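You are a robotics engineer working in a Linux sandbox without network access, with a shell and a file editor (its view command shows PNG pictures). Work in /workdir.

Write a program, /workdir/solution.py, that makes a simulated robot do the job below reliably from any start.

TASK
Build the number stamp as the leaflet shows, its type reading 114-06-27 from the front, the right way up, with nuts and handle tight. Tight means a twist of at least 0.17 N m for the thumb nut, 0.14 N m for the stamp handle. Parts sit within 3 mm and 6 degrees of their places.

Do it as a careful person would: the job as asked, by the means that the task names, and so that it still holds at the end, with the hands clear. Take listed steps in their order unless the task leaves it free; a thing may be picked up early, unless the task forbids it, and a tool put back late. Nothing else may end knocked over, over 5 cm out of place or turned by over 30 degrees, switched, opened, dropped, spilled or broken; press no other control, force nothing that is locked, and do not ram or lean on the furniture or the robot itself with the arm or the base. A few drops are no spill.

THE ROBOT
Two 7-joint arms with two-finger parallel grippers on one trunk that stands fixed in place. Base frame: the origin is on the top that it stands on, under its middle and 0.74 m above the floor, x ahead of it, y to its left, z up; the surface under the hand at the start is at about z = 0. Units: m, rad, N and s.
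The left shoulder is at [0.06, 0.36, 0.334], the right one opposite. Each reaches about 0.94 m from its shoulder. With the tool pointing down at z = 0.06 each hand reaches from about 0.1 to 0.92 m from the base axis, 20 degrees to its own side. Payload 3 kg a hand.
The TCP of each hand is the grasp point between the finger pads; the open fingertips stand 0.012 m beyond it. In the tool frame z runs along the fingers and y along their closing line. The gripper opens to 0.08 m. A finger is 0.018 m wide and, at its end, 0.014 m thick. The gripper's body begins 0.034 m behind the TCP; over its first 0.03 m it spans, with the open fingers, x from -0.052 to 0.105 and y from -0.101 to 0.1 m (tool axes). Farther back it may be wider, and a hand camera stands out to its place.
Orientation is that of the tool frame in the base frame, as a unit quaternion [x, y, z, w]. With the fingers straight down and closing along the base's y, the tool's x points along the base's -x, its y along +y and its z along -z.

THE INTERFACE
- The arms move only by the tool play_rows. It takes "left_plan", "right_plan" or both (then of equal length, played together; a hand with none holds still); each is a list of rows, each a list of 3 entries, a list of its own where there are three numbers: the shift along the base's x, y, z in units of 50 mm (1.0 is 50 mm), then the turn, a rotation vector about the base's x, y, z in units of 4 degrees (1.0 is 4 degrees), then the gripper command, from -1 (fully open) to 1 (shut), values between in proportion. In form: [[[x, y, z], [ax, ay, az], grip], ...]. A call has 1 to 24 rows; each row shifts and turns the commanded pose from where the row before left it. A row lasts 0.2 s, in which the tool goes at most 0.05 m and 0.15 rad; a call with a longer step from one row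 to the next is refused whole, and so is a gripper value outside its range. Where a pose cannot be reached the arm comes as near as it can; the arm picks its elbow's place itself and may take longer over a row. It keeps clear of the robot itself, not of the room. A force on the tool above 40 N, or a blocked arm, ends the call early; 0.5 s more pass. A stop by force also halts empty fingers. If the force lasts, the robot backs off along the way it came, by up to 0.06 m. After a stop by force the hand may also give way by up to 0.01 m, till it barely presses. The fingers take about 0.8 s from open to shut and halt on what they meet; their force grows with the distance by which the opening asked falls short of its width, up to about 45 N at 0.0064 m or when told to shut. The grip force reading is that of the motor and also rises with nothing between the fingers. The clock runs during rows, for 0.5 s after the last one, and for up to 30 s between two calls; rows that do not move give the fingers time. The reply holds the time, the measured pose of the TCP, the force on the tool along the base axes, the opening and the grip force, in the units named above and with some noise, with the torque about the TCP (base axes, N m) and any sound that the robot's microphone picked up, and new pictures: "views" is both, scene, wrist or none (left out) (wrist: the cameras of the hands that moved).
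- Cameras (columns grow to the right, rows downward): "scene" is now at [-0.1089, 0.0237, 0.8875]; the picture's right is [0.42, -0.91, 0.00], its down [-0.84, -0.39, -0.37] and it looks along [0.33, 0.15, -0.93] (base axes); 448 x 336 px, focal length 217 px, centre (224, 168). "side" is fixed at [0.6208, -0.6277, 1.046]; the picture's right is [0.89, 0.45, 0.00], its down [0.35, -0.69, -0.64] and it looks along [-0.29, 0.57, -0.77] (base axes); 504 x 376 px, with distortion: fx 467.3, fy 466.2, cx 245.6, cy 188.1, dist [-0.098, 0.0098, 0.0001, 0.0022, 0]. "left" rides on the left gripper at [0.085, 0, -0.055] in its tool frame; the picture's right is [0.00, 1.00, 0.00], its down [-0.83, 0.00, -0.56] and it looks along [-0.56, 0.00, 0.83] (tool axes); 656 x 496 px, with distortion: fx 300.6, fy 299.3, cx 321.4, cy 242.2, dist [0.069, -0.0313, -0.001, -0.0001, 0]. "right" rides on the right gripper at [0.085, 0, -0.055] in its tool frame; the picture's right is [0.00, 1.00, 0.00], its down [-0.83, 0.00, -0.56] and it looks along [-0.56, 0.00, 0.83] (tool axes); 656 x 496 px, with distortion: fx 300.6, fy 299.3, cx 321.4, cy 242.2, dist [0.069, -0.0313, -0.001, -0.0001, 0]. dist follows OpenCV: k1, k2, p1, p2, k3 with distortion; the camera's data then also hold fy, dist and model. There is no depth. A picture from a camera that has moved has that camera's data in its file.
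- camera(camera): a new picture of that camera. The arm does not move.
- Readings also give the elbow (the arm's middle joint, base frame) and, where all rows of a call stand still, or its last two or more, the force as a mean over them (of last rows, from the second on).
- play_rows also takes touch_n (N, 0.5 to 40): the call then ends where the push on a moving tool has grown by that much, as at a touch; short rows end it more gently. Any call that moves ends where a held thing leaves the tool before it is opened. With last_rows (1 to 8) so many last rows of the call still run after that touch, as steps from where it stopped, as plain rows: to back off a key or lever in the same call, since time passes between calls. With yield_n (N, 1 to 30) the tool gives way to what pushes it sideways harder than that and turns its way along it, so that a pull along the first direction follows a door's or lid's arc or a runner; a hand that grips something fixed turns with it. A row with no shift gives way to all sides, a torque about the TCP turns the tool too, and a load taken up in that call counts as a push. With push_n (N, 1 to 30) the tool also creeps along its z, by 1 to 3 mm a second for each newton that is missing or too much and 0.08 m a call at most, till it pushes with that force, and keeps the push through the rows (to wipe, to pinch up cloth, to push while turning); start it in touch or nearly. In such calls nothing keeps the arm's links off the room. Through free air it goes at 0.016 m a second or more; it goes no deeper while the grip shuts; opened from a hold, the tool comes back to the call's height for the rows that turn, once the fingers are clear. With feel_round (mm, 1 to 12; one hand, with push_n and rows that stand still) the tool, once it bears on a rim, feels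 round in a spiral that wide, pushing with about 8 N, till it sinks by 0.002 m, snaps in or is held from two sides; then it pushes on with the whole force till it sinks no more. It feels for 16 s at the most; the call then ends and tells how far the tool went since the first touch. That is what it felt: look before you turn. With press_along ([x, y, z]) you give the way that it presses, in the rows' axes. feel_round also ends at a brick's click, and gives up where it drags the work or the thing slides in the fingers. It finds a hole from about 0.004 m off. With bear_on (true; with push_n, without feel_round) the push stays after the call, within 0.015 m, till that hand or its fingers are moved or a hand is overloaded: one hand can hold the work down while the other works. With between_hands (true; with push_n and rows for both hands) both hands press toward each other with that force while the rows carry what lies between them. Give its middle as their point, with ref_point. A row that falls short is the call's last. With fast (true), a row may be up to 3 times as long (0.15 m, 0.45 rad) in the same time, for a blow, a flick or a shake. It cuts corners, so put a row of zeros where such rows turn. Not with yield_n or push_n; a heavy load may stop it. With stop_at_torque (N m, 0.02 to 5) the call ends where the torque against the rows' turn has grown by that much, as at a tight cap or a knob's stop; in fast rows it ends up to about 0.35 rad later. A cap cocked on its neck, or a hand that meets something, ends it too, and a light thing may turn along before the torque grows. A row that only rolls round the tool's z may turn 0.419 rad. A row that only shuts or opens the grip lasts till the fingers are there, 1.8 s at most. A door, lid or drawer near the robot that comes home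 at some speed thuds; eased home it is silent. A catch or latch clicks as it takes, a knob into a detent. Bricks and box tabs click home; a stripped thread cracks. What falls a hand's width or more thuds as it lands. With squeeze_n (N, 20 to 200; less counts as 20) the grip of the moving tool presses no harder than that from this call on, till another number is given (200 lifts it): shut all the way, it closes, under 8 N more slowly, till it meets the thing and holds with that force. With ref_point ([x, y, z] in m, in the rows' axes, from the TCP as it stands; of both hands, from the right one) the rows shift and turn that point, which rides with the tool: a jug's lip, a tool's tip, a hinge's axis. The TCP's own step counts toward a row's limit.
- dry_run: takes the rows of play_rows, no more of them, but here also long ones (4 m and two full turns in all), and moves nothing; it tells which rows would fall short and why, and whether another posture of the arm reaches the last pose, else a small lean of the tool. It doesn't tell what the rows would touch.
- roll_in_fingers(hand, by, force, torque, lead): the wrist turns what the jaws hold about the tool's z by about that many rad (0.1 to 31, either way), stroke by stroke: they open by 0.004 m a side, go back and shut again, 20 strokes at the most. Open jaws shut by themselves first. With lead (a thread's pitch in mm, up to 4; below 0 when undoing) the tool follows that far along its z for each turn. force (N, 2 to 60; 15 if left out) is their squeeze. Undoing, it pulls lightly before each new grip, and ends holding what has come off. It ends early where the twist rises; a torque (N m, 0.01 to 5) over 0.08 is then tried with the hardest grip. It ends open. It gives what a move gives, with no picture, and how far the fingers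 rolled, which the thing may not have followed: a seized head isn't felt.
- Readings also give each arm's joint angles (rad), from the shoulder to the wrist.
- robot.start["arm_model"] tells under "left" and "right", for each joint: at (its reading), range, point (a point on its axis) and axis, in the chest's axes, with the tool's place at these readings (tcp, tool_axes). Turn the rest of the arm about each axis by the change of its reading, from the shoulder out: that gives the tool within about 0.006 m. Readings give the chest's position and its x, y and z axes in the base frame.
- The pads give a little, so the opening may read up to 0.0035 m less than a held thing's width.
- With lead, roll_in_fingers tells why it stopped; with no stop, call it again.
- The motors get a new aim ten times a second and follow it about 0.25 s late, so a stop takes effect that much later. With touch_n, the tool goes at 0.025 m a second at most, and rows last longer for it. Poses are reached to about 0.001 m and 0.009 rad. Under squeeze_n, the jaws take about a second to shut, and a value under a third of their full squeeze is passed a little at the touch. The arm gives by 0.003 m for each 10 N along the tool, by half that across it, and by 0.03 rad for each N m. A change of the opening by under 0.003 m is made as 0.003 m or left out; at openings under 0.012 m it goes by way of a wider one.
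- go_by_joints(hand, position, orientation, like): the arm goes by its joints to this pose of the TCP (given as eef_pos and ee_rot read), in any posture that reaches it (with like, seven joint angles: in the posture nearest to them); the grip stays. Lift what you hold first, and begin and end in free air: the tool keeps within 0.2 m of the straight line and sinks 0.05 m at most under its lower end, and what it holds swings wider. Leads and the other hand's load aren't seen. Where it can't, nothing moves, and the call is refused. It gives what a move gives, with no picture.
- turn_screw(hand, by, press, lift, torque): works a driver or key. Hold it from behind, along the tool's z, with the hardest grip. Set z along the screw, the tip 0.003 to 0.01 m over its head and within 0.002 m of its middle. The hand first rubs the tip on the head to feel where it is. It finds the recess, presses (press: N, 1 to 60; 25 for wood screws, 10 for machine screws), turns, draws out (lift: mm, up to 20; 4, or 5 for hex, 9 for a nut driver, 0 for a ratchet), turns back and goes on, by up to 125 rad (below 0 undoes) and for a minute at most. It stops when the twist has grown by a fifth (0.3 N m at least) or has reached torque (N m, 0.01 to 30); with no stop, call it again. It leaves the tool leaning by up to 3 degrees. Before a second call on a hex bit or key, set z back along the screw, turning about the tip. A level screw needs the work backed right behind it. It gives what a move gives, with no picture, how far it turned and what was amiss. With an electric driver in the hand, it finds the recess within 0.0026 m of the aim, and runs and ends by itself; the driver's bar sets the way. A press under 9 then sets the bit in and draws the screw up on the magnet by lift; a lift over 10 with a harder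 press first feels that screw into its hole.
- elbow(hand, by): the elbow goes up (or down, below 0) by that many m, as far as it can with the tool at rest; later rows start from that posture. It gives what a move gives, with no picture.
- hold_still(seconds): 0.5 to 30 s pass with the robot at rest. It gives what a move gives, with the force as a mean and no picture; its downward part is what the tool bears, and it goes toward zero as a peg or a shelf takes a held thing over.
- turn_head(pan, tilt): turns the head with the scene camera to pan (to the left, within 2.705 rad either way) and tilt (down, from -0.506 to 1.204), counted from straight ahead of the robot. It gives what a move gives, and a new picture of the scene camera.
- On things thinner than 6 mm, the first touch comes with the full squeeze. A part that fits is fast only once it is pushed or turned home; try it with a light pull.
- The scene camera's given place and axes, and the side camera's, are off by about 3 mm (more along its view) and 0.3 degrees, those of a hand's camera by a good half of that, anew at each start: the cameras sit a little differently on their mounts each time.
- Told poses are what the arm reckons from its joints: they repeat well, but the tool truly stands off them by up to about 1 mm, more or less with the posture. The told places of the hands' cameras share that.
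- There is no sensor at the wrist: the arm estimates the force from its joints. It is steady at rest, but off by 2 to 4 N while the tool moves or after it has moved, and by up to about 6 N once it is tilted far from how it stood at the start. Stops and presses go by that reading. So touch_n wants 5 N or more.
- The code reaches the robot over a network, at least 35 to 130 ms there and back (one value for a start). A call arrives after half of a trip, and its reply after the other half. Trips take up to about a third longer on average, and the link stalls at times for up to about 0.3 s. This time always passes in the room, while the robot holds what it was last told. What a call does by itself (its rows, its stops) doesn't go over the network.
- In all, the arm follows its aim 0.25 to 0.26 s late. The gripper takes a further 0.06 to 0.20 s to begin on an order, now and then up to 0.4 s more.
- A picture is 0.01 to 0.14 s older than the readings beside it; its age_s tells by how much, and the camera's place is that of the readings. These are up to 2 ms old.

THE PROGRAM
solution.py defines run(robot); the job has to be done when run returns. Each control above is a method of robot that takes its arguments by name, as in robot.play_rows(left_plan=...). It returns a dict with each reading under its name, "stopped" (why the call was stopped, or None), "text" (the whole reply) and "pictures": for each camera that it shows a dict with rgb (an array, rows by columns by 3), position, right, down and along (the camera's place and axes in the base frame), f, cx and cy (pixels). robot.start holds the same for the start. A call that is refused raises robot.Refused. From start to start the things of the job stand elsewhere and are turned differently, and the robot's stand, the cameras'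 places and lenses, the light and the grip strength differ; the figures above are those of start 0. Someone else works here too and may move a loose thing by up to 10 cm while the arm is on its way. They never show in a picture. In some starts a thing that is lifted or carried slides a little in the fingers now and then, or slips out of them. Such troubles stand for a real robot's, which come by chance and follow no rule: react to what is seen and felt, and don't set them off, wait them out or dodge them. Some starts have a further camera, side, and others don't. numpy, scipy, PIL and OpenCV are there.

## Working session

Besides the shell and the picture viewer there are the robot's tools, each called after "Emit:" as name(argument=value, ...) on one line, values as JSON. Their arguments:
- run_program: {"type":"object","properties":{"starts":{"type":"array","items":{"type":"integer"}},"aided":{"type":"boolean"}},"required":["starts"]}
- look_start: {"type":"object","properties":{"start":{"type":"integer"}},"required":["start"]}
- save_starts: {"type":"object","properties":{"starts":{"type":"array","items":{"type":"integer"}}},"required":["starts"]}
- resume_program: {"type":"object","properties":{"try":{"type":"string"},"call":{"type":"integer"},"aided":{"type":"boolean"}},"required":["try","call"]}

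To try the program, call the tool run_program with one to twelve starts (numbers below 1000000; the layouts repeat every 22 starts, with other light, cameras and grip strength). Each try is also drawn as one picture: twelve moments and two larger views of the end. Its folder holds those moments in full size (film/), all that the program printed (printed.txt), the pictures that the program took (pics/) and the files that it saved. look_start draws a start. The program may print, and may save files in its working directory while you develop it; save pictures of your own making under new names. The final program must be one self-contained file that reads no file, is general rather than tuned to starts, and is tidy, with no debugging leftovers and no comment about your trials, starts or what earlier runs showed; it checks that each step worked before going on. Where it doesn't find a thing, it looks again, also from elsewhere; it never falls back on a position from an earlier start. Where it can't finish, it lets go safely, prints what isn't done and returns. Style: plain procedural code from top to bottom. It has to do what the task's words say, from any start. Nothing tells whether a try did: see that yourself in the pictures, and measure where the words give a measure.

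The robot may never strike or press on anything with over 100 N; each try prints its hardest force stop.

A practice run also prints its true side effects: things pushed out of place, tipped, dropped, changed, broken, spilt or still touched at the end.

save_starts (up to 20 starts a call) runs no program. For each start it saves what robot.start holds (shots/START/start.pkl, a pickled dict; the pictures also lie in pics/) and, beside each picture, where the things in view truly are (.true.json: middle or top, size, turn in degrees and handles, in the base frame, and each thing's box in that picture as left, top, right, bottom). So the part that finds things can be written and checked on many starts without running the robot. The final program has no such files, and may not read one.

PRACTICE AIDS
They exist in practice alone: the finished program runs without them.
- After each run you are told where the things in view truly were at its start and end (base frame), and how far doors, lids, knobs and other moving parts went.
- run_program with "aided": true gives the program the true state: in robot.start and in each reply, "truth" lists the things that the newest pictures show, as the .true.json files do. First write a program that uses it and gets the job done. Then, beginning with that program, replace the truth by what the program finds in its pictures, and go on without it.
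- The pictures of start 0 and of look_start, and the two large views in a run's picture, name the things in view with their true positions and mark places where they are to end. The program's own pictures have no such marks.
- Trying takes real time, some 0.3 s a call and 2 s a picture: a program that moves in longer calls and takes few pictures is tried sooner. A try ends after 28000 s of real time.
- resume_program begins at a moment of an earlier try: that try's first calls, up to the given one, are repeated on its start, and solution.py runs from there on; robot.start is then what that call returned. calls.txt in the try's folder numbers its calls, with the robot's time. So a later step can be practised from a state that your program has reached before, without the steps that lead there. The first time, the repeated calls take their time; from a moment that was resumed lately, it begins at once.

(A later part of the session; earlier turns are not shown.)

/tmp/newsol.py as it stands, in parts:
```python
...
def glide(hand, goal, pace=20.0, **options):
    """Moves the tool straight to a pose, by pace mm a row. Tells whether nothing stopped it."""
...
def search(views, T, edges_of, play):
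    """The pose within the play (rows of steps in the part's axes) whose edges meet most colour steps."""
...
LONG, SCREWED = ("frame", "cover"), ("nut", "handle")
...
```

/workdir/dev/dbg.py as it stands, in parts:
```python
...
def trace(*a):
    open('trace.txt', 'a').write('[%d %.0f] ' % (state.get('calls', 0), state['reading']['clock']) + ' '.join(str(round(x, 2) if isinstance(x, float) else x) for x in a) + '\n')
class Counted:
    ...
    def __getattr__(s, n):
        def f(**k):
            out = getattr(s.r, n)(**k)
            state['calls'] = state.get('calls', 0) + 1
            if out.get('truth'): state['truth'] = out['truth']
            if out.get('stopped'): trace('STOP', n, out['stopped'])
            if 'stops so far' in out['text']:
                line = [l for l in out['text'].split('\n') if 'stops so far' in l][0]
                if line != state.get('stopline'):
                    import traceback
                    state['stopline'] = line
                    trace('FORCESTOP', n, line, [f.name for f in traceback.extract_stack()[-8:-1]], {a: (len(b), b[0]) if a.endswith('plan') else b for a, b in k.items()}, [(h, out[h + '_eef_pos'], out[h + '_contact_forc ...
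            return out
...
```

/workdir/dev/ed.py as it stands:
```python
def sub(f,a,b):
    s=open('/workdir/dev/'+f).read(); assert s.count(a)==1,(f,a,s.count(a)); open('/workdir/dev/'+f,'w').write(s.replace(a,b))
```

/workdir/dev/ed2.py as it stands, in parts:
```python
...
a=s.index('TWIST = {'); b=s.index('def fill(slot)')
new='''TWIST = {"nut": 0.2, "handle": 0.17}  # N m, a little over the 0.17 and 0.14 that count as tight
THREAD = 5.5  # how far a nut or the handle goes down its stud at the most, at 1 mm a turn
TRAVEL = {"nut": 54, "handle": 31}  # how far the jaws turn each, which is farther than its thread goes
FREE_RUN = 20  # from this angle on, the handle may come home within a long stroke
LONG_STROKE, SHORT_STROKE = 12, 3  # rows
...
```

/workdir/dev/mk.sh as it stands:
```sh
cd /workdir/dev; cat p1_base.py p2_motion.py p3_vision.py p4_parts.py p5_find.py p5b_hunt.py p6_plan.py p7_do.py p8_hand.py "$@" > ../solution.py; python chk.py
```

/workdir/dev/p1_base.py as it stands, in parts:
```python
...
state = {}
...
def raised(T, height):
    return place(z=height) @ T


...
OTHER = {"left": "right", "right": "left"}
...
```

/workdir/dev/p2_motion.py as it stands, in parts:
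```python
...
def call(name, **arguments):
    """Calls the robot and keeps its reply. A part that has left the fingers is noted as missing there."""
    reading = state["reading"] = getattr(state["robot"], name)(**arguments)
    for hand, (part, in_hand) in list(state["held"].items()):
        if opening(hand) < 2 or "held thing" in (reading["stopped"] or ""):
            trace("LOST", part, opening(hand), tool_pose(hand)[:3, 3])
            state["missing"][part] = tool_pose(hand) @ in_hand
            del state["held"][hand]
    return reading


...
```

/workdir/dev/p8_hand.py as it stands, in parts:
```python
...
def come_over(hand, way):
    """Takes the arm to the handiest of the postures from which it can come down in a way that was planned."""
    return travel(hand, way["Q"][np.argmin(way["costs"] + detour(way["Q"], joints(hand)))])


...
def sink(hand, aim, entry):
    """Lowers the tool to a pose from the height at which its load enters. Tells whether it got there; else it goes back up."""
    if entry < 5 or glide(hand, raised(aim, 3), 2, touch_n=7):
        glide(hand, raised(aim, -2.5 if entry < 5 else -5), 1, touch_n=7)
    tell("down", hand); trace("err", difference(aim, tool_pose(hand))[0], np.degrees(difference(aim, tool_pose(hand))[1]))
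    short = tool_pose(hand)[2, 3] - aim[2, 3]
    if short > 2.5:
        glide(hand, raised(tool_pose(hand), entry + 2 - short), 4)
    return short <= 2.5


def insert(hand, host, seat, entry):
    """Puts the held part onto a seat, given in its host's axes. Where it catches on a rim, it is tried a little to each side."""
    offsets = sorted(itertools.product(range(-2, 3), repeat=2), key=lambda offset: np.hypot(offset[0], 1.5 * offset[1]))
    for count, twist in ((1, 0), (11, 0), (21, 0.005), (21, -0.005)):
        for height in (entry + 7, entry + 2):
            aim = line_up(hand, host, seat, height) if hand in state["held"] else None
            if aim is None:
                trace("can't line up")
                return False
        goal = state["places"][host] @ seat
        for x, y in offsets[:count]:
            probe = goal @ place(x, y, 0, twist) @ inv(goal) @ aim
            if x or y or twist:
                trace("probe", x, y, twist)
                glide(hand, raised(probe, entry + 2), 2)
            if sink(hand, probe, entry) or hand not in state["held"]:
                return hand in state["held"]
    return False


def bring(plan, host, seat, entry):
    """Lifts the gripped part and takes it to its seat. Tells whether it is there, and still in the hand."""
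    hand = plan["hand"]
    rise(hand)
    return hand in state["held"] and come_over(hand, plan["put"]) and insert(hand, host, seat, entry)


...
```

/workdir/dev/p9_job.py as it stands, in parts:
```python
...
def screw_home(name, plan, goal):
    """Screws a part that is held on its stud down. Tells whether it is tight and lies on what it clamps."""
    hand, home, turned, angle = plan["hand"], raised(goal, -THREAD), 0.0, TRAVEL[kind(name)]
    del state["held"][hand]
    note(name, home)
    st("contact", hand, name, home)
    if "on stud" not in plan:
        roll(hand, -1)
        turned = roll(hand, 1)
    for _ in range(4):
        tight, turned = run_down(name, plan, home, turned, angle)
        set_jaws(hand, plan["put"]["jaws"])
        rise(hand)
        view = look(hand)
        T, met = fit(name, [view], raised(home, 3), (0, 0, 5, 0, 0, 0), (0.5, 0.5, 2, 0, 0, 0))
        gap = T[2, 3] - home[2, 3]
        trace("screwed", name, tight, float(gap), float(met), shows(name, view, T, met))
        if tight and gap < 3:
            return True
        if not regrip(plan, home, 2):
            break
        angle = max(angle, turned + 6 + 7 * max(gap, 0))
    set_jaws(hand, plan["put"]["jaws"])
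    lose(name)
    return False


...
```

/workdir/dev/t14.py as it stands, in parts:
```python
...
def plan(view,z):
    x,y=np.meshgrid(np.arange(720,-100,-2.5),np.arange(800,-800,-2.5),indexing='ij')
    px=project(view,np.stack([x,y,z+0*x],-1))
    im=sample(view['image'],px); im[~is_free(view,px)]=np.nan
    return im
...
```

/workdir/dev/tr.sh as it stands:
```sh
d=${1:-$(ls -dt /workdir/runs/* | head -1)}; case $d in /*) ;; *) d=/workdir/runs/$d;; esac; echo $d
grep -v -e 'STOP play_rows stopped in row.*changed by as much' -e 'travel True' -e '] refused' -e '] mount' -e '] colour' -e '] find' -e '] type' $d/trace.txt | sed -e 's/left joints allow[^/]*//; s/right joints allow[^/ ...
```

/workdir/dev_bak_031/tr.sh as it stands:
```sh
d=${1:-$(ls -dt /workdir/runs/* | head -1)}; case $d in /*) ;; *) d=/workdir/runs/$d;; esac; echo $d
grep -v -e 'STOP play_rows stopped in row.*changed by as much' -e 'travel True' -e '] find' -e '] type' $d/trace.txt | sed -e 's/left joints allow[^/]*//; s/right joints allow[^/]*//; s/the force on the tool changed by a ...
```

```bash
cd /workdir; python - <<'E'
import glob,re,collections
res=collections.defaultdict(list)
for f in sorted(glob.glob('runs/0[3-5]*/trace.txt')):
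    if '056_' in f: continue
    name=None
    def close():
        if name and errs:
            res[name].append((len(errs), errs[-1]<=2.5 if name!='x' else 0, f.split('/')[1], slid))
    errs=[];slid=[]
    for l in open(f):
        if '=====' in l:
            close(); name=l.split('===== ')[1].split()[0]; errs=[]; slid=[]
        m=re.search(r'\] err \[([^\]]*)\]',l)
        if m: errs.append(float(m.group(1).split()[2]))
        if 'slid?' in l: slid.append((len(errs),float(l.split()[-1])))
    close()
for k,v in res.items():
    ok=collections.Counter(n for n,o,_,_ in v if o); bad=collections.Counter(n for n,o,_,_ in v if not o)
    print(k,len(v),'ok',sorted(ok.items()),'fail',sorted(bad.items()))
for n,o,f,s in res['type']:
    if n>2 and f>'045': print(n,o,f,s)
E
```

```text
frame 111 ok [(1, 74), (2, 13), (3, 7), (4, 8), (5, 1), (6, 1), (9, 1), (11, 1), (12, 2)] fail [(54, 3)]
type 823 ok [(1, 718), (2, 58), (3, 21), (4, 17), (7, 1), (8, 1), (9, 3), (11, 1), (12, 1)] fail [(54, 2)]
cover 116 ok [(1, 89), (2, 1), (3, 1), (4, 2), (12, 1), (13, 1), (39, 1)] fail [(54, 20)]
nut 175 ok [(1, 175)] fail []
handle 86 ok [(1, 86)] fail []
4 True 045_start123 [(0, 4.29), (1, 1.81)]
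4 True 045_start123 [(0, 2.43)]
4 True 048_start131 [(0, 3.74)]
9 True 048_start133 [(0, 2.37)]
4 True 048_start140 []
4 True 049_start142 []
4 True 049_start142 [(0, 1.52)]
3 True 049_start144 []
3 True 049_start145 []
9 True 049_start146 [(0, 1.14), (0, 2.06)]
4 True 049_start146 [(0, 4.15)]
3 True 049_start150 [(1, 7.53)]
3 True 049_start152 []
4 True 052_start156 [(0, 2.09)]
12 True 052_start156 [(0, 4.18)]
4 True 052_start161 [(0, 0.82)]
4 True 054_start167 []
54 False 057_start188 [(0, 7.16), (1, 8.2), (12, 3.02), (12, 2.73), (54, 8.68)]
7 True 057_start191 []
54 False 057_start193 [(12, 10.98), (12, 8.14), (33, 8.42), (54, 2.01)]
11 True 057_start193 []
4 True 057_start194 []
```

```bash
cd /workdir; python - <<'E'
import glob,re,collections
for f in sorted(glob.glob('runs/0[3-5]*/trace.txt')):
    if '056_' in f: continue
    name=None; errs=[]; out=[]
    for l in list(open(f))+['===== x y']:
        if '=====' in l:
            if name in('cover','frame') and len(errs)>8: out.append((name,len(errs),errs[-1]))
            name=l.split('===== ')[1].split()[0]; errs=[]
        m=re.search(r'\] err \[([^\]]*)\]',l)
        if m: errs.append(float(m.group(1).split()[2]))
    if out: print(f.split('/')[1],out)
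E
sh dev/tr.sh 057_start189 | sed -n '/screwed nut 1 True/,$p' | head -24 | cut -c1-200; grep "find nut" runs/057_start189/trace.txt | cut -c1-700
```

```text
040_start113 [('frame', 12, -0.65)]
044_start118 [('frame', 54, 7.1), ('frame', 54, 6.3), ('frame', 12, 1.69), ('cover', 13, 0.7)]
045_start118 [('frame', 54, 5.38)]
048_start131 [('cover', 12, -1.14)]
049_start151 [('cover', 54, 5.85), ('cover', 54, 5.59), ('cover', 54, 13.58), ('cover', 54, 14.28), ('cover', 54, 14.46), ('cover', 39, 2.47), ('cover', 54, 13.28), ('cover', 54, 10.1), ('cover', 54, 10.64), ('cover', 54, 12.81), ('cover', 54, 12.5), ('cover', 54, 13.37), ('cover', 54, 4.24), ('cover', 54, 10.01), ('cover', 54, 11.86), ('cover', 54, 4.89), ('cover', 54, 11.23), ('cover', 54, 8.59), ('cover', 54, 9.34), ('cover', 54, 11.91), ('cover', 54, 13.61)]
054_start167 [('frame', 11, 2.08)]
057_start186 [('frame', 9, 1.08)]
[489 609] screwed nut 1 True 0.74 0.83 True
[489 609] no plan nut 2 [1. 0. 0. 606.06 0. 1. 0. -445.84 0. 0. 1. 0.]
[501 655] hunt nut 2 0 [95, 96, 97] [(0.42, array([712., -580., 13.])), (0.37, array([457., -613., 12.])), (0.36, array([719., -608., 13.]))]
[517 678] hunt nut 2 1 [98, 99, 100, 101, 102, 103, 104] [(1.23, array([299., -252., 9.])), (0.65, array([246., -241., 8.])), (0.64, array([247., 42., 9.]))]
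[527 700] inspect nut 2 [105, 106, 107, 108] 2.14 0.71 [299.24 -250.03 7.5] 0.0 0 TRUE None
[527 700] ===== nut 2 None relay 0->0 left 1.12 [-0.75 -0.64 -0.13 1.2 -0.63 0.77 -0.11 1. 0.17 0. -0.98 15.88] 39 39 [299.24 -250.03 0.]
[538 722] at grasp [-0.04 -0.51 0.42] [0.45 -0.15 0.38]
[549 736] ===== nut 2 None direct left 0.44 [-0.77 -0.64 0. 0. -0.64 0.77 0. 0. -0. 0. -1. 14.5] 39 39 [360.21 -99.95 0.]
[557 743] at grasp [-0.21 0.85 -0.2] [0.05 0.1 -0.41]
[569 753] down [243.8 -199.2 76.5] F [-2.1 4.5 4.] M [-0.13, -0.27, -0.01] open 21.8 grip 22.1 | 
[569 753] err [0.11 -0.24 -0.23] [-0.2 -0.41 -0.03]
[569 753] contact [-0.7 0.7 19.6] lean 0.5 Fz 4.0 Mz -0.01 op 21.8 g 22.1 | []
[656 870] STOP roll_in_fingers the twist at the wrist rose to the torque asked for
[656 894] checked the twist at the wrist rose to the torque asked for [0.5 0.5 15.3] lean 0.3 Fz 0.7 Mz -0.07 op 34.8 g 0.1 | []
[659 896] screwed nut 2 True 0.43 0.86 True
[659 896] CHECKPOINT nuts
[659 896] ===== handle None direct right 2.04 [-1. 0. 0. 0. 0. 1. 0. 0. -0. 0. -1. 28.] 46 46 [360.13 -394.72 0.]
[670 912] at grasp [0.76 -0.23 -0.2] [0.23 0.11 0.23]
[682 924] down [246.4 -99.5 92.5] F [0.9 1.3 -1.1] M [-0.21, -0.26, 0.0] open 28.4 grip 22.1 | / stopped in row 7 (right hand): TOUCH
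[682 924] err [0.31 0.1 -0.34] [-0.2 -0.11 0.]
[682 924] contact [1.2 -0.6 33.] lean 0.1 Fz -1.1 Mz 0.0 op 28.4 g 22.1 | []
[721 978] short stroke 1.2 -28.29 [0. -2.1 -0.8] 0.08
[728 984] short stroke 1.2 -28.39 [2.3 0.5 0.3] -0.05
[735 990] short stroke 1.2 -28.3 [2.6 1.9 -1.4] 0.03
[34 36] find nut 1 [(array([ 366., -272.,    0.]), np.float32(0.79), 0.61), (array([ 299., -250.,    0.]), np.float32(0.75), 0.49), (array([ 700., -452.,    0.]), 0.0, 0.39), (array([ 700., -479.,    0.]), 0.0, 0.38), (array([ 606., -446.,    0.]), np.float32(1.0), 0.37), (array([ 621., -449.,    0.]), 0.0, 0.35), (array([ 142., -728.,    0.]), np.float32(0.13), 0.33), (array([  17., -283.,    0.]), np.float32(0.31), 0.32), (array([ 120., -729.,    0.]), np.float32(0.1), 0.31), (array([  2., 265.,   0.]), np.float32(0.32), 0.29), (array([ 594., -442.,    0.]), np.float32(1.0), 0.27), (array([ 12., 441.,   0.]), np.float32(0.43), 0.27)]
[34 36] find nut 2 [(array([ 299., -250.,    0.]), np.float32(0.75), 0.49), (array([ 700., -452.,    0.]), 0.0, 0.39), (array([ 700., -479.,    0.]), 0.0, 0.38), (array([ 606., -446.,    0.]), np.float32(1.0), 0.37), (array([ 621., -449.,    0.]), 0.0, 0.35), (array([ 142., -728.,    0.]), np.float32(0.13), 0.33), (array([  17., -283.,    0.]), np.float32(0.31), 0.32), (array([ 120., -729.,    0.]), np.float32(0.1), 0.31), (array([  2., 265.,   0.]), np.float32(0.32), 0.29), (array([ 594., -442.,    0.]), np.float32(1.0), 0.27), (array([ 12., 441.,   0.]), np.float32(0.43), 0.27), (array([ 636., -449.,    0.]), 0.0, 0.26)]
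```

```bash
cd /workdir/dev; cat p3_vision.py
```

```text
# ---------------------------------------------------------------- pictures

CAMERA = np.array([[0, -0.8264, -0.5631, 85], [1, 0, 0, 0], [0, -0.5631, 0.8264, -55], [0, 0, 0, 1]])


def make_view(hand, picture, tool, gap, arms):
    """A picture with its camera's pose and a mask of the pixels that the robot itself leaves free."""
    axes = np.array([picture["right"], picture["down"], picture["along"]]).T
    tool = tool.copy()
    tool[:3, :3] = Rotation.from_matrix(axes @ CAMERA[:3, :3].T).as_matrix()
    view = {"hand": hand, "tool": tool, "gap": gap, "eye": tool @ state["mount"][hand] @ CAMERA,
            "image": cv2.GaussianBlur(np.asarray(picture["rgb"], np.float32), (0, 0), 0.6),
            "focal": np.array([picture["f"], picture.get("fy", picture["f"])]),
            "centre": np.array([picture["cx"], picture["cy"]]), "dist": picture.get("dist", np.zeros(5)),
            "held": {name: tool @ in_hand for name, in_hand in filter(None, [state["held"].get(hand)])}}
    free = np.zeros(view["image"].shape[:2], np.uint8)
    free[4:-4, 4:-4] = 1
    outlines = []
    for s in (1, -1):
        pad = corners(boxes((-8, 9, s * (gap / 2 + 0.3), s * (gap / 2 + 14.5), -7, 9)))[0]
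        neck = corners(boxes((-10, 10, s * (gap / 2 + 8), s * (gap / 2 + 16), -6.5, -5)))[0]
        root = corners(boxes((-13, 13, s * (gap / 2 + 8), s * (gap / 2 + 28), -45, -25)))[0]
        outlines += [carry(tool, pad), carry(tool, np.vstack([neck, root]))]
    round_about = np.array([d for d in itertools.product((-1, 0, 1), repeat=3) if any(d)], float)
    round_about /= norm(round_about, axis=1, keepdims=True)
    own = arm_balls(hand, arms[hand])[np.r_[LINK <= 3, True, True]]
    for *centre, radius in np.vstack([MAST, own, arm_balls(OTHER[hand], arms[OTHER[hand]])]):
        if carry(inv(view["eye"]), centre)[2] > radius + 20:
            outlines.append(centre + radius * round_about)
    for outline in outlines:
        cv2.fillConvexPoly(free, cv2.convexHull(np.round(project(view, outline)).astype(np.int32)), 0)
    view["free"] = cv2.erode(free, np.ones((3, 3), np.uint8))
    return view


def look(hand):
    picture = state["robot"].camera(camera=hand)["pictures"][hand]
    return make_view(hand, picture, tool_pose(hand), opening(hand), {h: joints(h) for h in OTHER})


def project(view, points):
    seen = carry(inv(view["eye"]), points)
    x, y = np.moveaxis(seen[..., :2] / np.maximum(seen[..., 2:], 1), -1, 0)
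    k1, k2, p1, p2 = view["dist"][:4]
    r = np.minimum(x * x + y * y, 2.4)
    bend = 1 + k1 * r + k2 * r * r
    u, v = x * bend + p2 * (r + 2 * x * x) + 2 * p1 * x * y, y * bend + p1 * (r + 2 * y * y) + 2 * p2 * x * y
    pixels = np.stack([u, v], -1) * view["focal"] + view["centre"]
    return np.where(seen[..., 2:] > 15, np.clip(pixels, -9000, 9000), -9000)


def sample(image, pixels, way=cv2.INTER_LINEAR):
    grid = pixels.reshape(len(pixels), -1, 2).astype(np.float32)
    return cv2.remap(image, grid[..., 0], grid[..., 1], way).reshape(pixels.shape[:-1] + image.shape[2:])


def is_free(view, pixels):
    return sample(view["free"], pixels, cv2.INTER_NEAREST) > 0 if pixels.size else np.zeros(pixels.shape[:-1], bool)


def entries(starts, ends, solids, inset=0.0):
    """For each box, the share of the way from each start to its end at which the box is met; above 1 where it isn't."""
    half = norm(solids[:, :3, :3], axis=1)[:, None]
    axes = solids[:, :3, :3] / half
    start, way = (starts - solids[:, None, :3, 3]) @ axes, (ends - starts) @ axes + 1e-9
    near, far = (inset - half - start) / way, (half - inset - start) / way
    enter = np.maximum(np.minimum(near, far).max(2), 0)
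    return np.where(enter < np.maximum(near, far).min(2), enter, np.inf)


def covered(points, eye, solids):
    """Whether a box stands between each point and the eye."""
    return (entries(points, eye, solids, 0.2) < 1).any(0)


def line(start, end, spacing=3.0):
    """Points along an edge, each with the edge's direction."""
    start, way = np.array(start, float), np.subtract(end, start)
    count = max(2, int(norm(way) / spacing))
    return np.c_[start + np.outer((np.arange(count) + 1) / (count + 1), way), np.tile(way / norm(way), (count, 1))]


def rectangle(x0, x1, y0, y1, z, spacing=3.0):
    ends = [(x0, y0, z), (x1, y0, z), (x1, y1, z), (x0, y1, z)]
    return np.vstack([line(ends[k - 1], ends[k], spacing) for k in range(4)])


def ring(x, z, radius, count):
    a = np.arange(count) * 2 * np.pi / count
    return np.c_[x + radius * np.cos(a), radius * np.sin(a), z + 0 * a, -np.sin(a), np.cos(a), 0 * a]


def edge_profiles(view, T, edges, reach):
    """For each edge point: its pixel, its normal, the colour steps across it and how it moves with the pose."""
    def pixels_at(pose, shift=0.0):
        return project(view, carry(pose, edges[:, :3] + shift * edges[:, 3:]))
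    pixels = pixels_at(T)
    along = pixels_at(T, 0.1) - pixels
    along /= norm(along, axis=1, keepdims=True) + 1e-9
    normal = along[:, ::-1] * [-1, 1]
    across = np.arange(-reach - 1, reach + 1.01, 0.5)
    grid = (pixels[:, None, None] + across[:, None, None] * normal[:, None, None]
            + np.array([-1.5, 0, 1.5])[:, None] * along[:, None, None])
    colours = 16 * np.sqrt(np.maximum(sample(view["image"], grid, cv2.INTER_CUBIC).mean(2), 0) + 10)
    steps = norm(colours[:, 2:] - colours[:, :-2], axis=2)
    steps *= is_free(view, grid[:, 1:-1, 1])
    motion = np.stack([((pixels_at(T @ nudge(1e-3 * unit)) - pixels) * normal).sum(1) * 1e3 for unit in np.eye(6)], 1)
    return steps, motion


def gather(views, T, edges_of, reach):
    found = [edge_profiles(view, T, edges, reach) for view in views for edges in [edges_of(view, T)] if len(edges)]
    return [np.concatenate(part) for part in zip(*found)] if found else (np.zeros((0, int(4 * reach) + 3)), np.zeros((0, 6)))


def search(views, T, edges_of, play):
    """The pose within the play (rows of steps in the part's axes) whose edges meet most colour steps."""
    _, motion = gather(views, T, edges_of, 1)
    if len(motion) < 8:
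        return T
    widths = np.percentile(np.abs(motion @ play.T), 90, axis=0)
    reach = int(min(widths.sum() + 3, 70))
    steps, motion = gather(views, T, edges_of, reach)
    steps = steps / (steps + 6)
    steps = cv2.GaussianBlur(steps, (0, 1), 1.2) - cv2.GaussianBlur(steps, (0, 1), 6)
    pick = np.linspace(0, len(steps) - 1, min(len(steps), 500)).astype(int)
    grain = max(1.5, (np.prod(2 * widths + 1) / 12000) ** (1 / len(play)))
    shares = np.array(list(itertools.product(*[np.linspace(-1, 1, 2 * int(np.ceil(w / grain)) + 1) for w in widths])))
    index = np.clip(np.rint(2 * (shares @ play @ motion[pick].T + reach) + 1), 0, steps.shape[1] - 1).astype(int)
    score = steps[pick, index].sum(1) * (1 - 0.08 * (shares ** 2).mean(1))
    return T @ nudge(shares[score.argmax()] @ play)


def refine(views, T, edges_of, play):
    """Draws the edges onto the nearest colour steps. Gives the pose and the share of edge points that found one."""
    moved, met = np.zeros(len(play)), 0.0
    for reach in (4, 3, 2, 2):
        steps, motion = gather(views, T, edges_of, reach)
        if len(steps) < 8:
            return T, 0.0
        across = np.arange(-reach, reach + 0.01, 0.5)
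        peaks = np.where((steps[:, 1:-1] >= steps[:, :-2]) & (steps[:, 1:-1] > steps[:, 2:]), steps[:, 1:-1], 0)
        best = (peaks * np.exp(-(across / reach) ** 2)).argmax(1)
        before, top, after = (steps[np.arange(len(steps)), best + k] for k in range(3))
        offset = across[best] + 0.25 * (before - after) / np.minimum(before - 2 * top + after, -1e-6)
        strength = np.where(peaks.max(1) > 2.5, np.minimum(top / 10, 1), 0)
        offset = np.clip(offset, -reach, reach)
        J, step = motion @ play.T, np.zeros(len(play))
        for _ in range(8):
            weight = strength / (1 + ((offset - J @ step) / (0.3 * reach)) ** 2)
            step = np.linalg.solve(J.T @ (weight[:, None] * J) + 2 * np.eye(len(play)), J.T @ (weight * offset) - 2 * moved)
        T, moved = T @ nudge(step @ play), moved + step
        met = np.mean(np.minimum(2 * strength, 1) * (np.abs(offset - J @ step) < 0.9))
    return T, met
```

```bash
cd /workdir/dev; mkdir -p bak3; cp p*.py dbg.py bak3/; python - <<'E'
from ed import sub
sub('p8_hand.py','''glide(hand, raised(aim, 3), 2, touch_n=7):''','''glide(hand, raised(aim, 3), 1, touch_n=7):''')
sub('p8_hand.py','''    for count, twist in ((1, 0), (11, 0), (21, 0.005), (21, -0.005)):
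''','''    for count, twist in [(1, 0), (11, 0)] + [(21, 0.005), (21, -0.005)] * (state["held"][hand][0] in LONG):
''')
sub('p8_hand.py','''    return hand in state["held"] and come_over(hand, plan["put"]) and insert(hand, host, seat, entry)
''','''    return hand in state["held"] and come_over(hand, plan["put"]) and hand in state["held"] and insert(hand, host, seat, entry)
''')
sub('dbg.py',"{a: (len(b), b[0]) if a.endswith('plan') else b for a, b in k.items()}, [(h, out[h + '_eef_pos'], out[h + '_contact_force'], out[h + '_opening']) for h in OTHER])","[(h, out[h + '_eef_pos']) for h in OTHER])")
E
sed -n '/^def insert/,/^def set_down/p' p8_hand.py; sh mk.sh p9_job.py dbg.py; rm -f /workdir/runs/0[34]*/v*.pkl; df -h /workdir | tail -1
```

```text
def insert(hand, host, seat, entry):
    """Puts the held part onto a seat, given in its host's axes. Where it catches on a rim, it is tried a little to each side."""
    offsets = sorted(itertools.product(range(-2, 3), repeat=2), key=lambda offset: np.hypot(offset[0], 1.5 * offset[1]))
    for count, twist in [(1, 0), (11, 0)] + [(21, 0.005), (21, -0.005)] * (state["held"][hand][0] in LONG):
        for height in (entry + 7, entry + 2):
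            aim = line_up(hand, host, seat, height) if hand in state["held"] else None
            if aim is None:
                trace("can't line up")
                return False
        goal = state["places"][host] @ seat
        for x, y in offsets[:count]:
            probe = goal @ place(x, y, 0, twist) @ inv(goal) @ aim
            if x or y or twist:
                trace("probe", x, y, twist)
                glide(hand, raised(probe, entry + 2), 2)
            if sink(hand, probe, entry) or hand not in state["held"]:
                return hand in state["held"]
    return False


def bring(plan, host, seat, entry):
    """Lifts the gripped part and takes it to its seat. Tells whether it is there, and still in the hand."""
    hand = plan["hand"]
    rise(hand)
    return hand in state["held"] and come_over(hand, plan["put"]) and hand in state["held"] and insert(hand, host, seat, entry)


def set_down(hand, plan):
/dev/vda        252G   17G   65G  21% /
```

```bash
cd /workdir/dev; python - <<'E'
from ed import sub
sub('p8_hand.py','''come_over(hand, plan["put"]) and hand in state["held"] and insert(''','''come_over(hand, plan["put"]) and insert(''')
sub('p2_motion.py','''    """Calls the robot and keeps its reply. A part that has left the fingers is noted as missing there."""
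    reading = state["reading"] = getattr(state["robot"], name)(**arguments)
''','''    """Calls the robot and keeps its reply. A part that has left the fingers is noted as missing there, and counts as a stop."""
    reading = state["reading"] = dict(getattr(state["robot"], name)(**arguments))
''')
sub('p2_motion.py','''            del state["held"][hand]
    return reading
''','''            del state["held"][hand]
            reading["stopped"] = reading["stopped"] or "lost"
    return reading
''')
E
sed -n '/^def call/,/^def tool_pose/p' p2_motion.py; sh mk.sh p9_job.py dbg.py
```

```text
def call(name, **arguments):
    """Calls the robot and keeps its reply. A part that has left the fingers is noted as missing there, and counts as a stop."""
    reading = state["reading"] = dict(getattr(state["robot"], name)(**arguments))
    for hand, (part, in_hand) in list(state["held"].items()):
        if opening(hand) < 2 or "held thing" in (reading["stopped"] or ""):
            trace("LOST", part, opening(hand), tool_pose(hand)[:3, 3])
            state["missing"][part] = tool_pose(hand) @ in_hand
            del state["held"][hand]
            reading["stopped"] = reading["stopped"] or "lost"
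    return reading


def tool_pose(hand):
```

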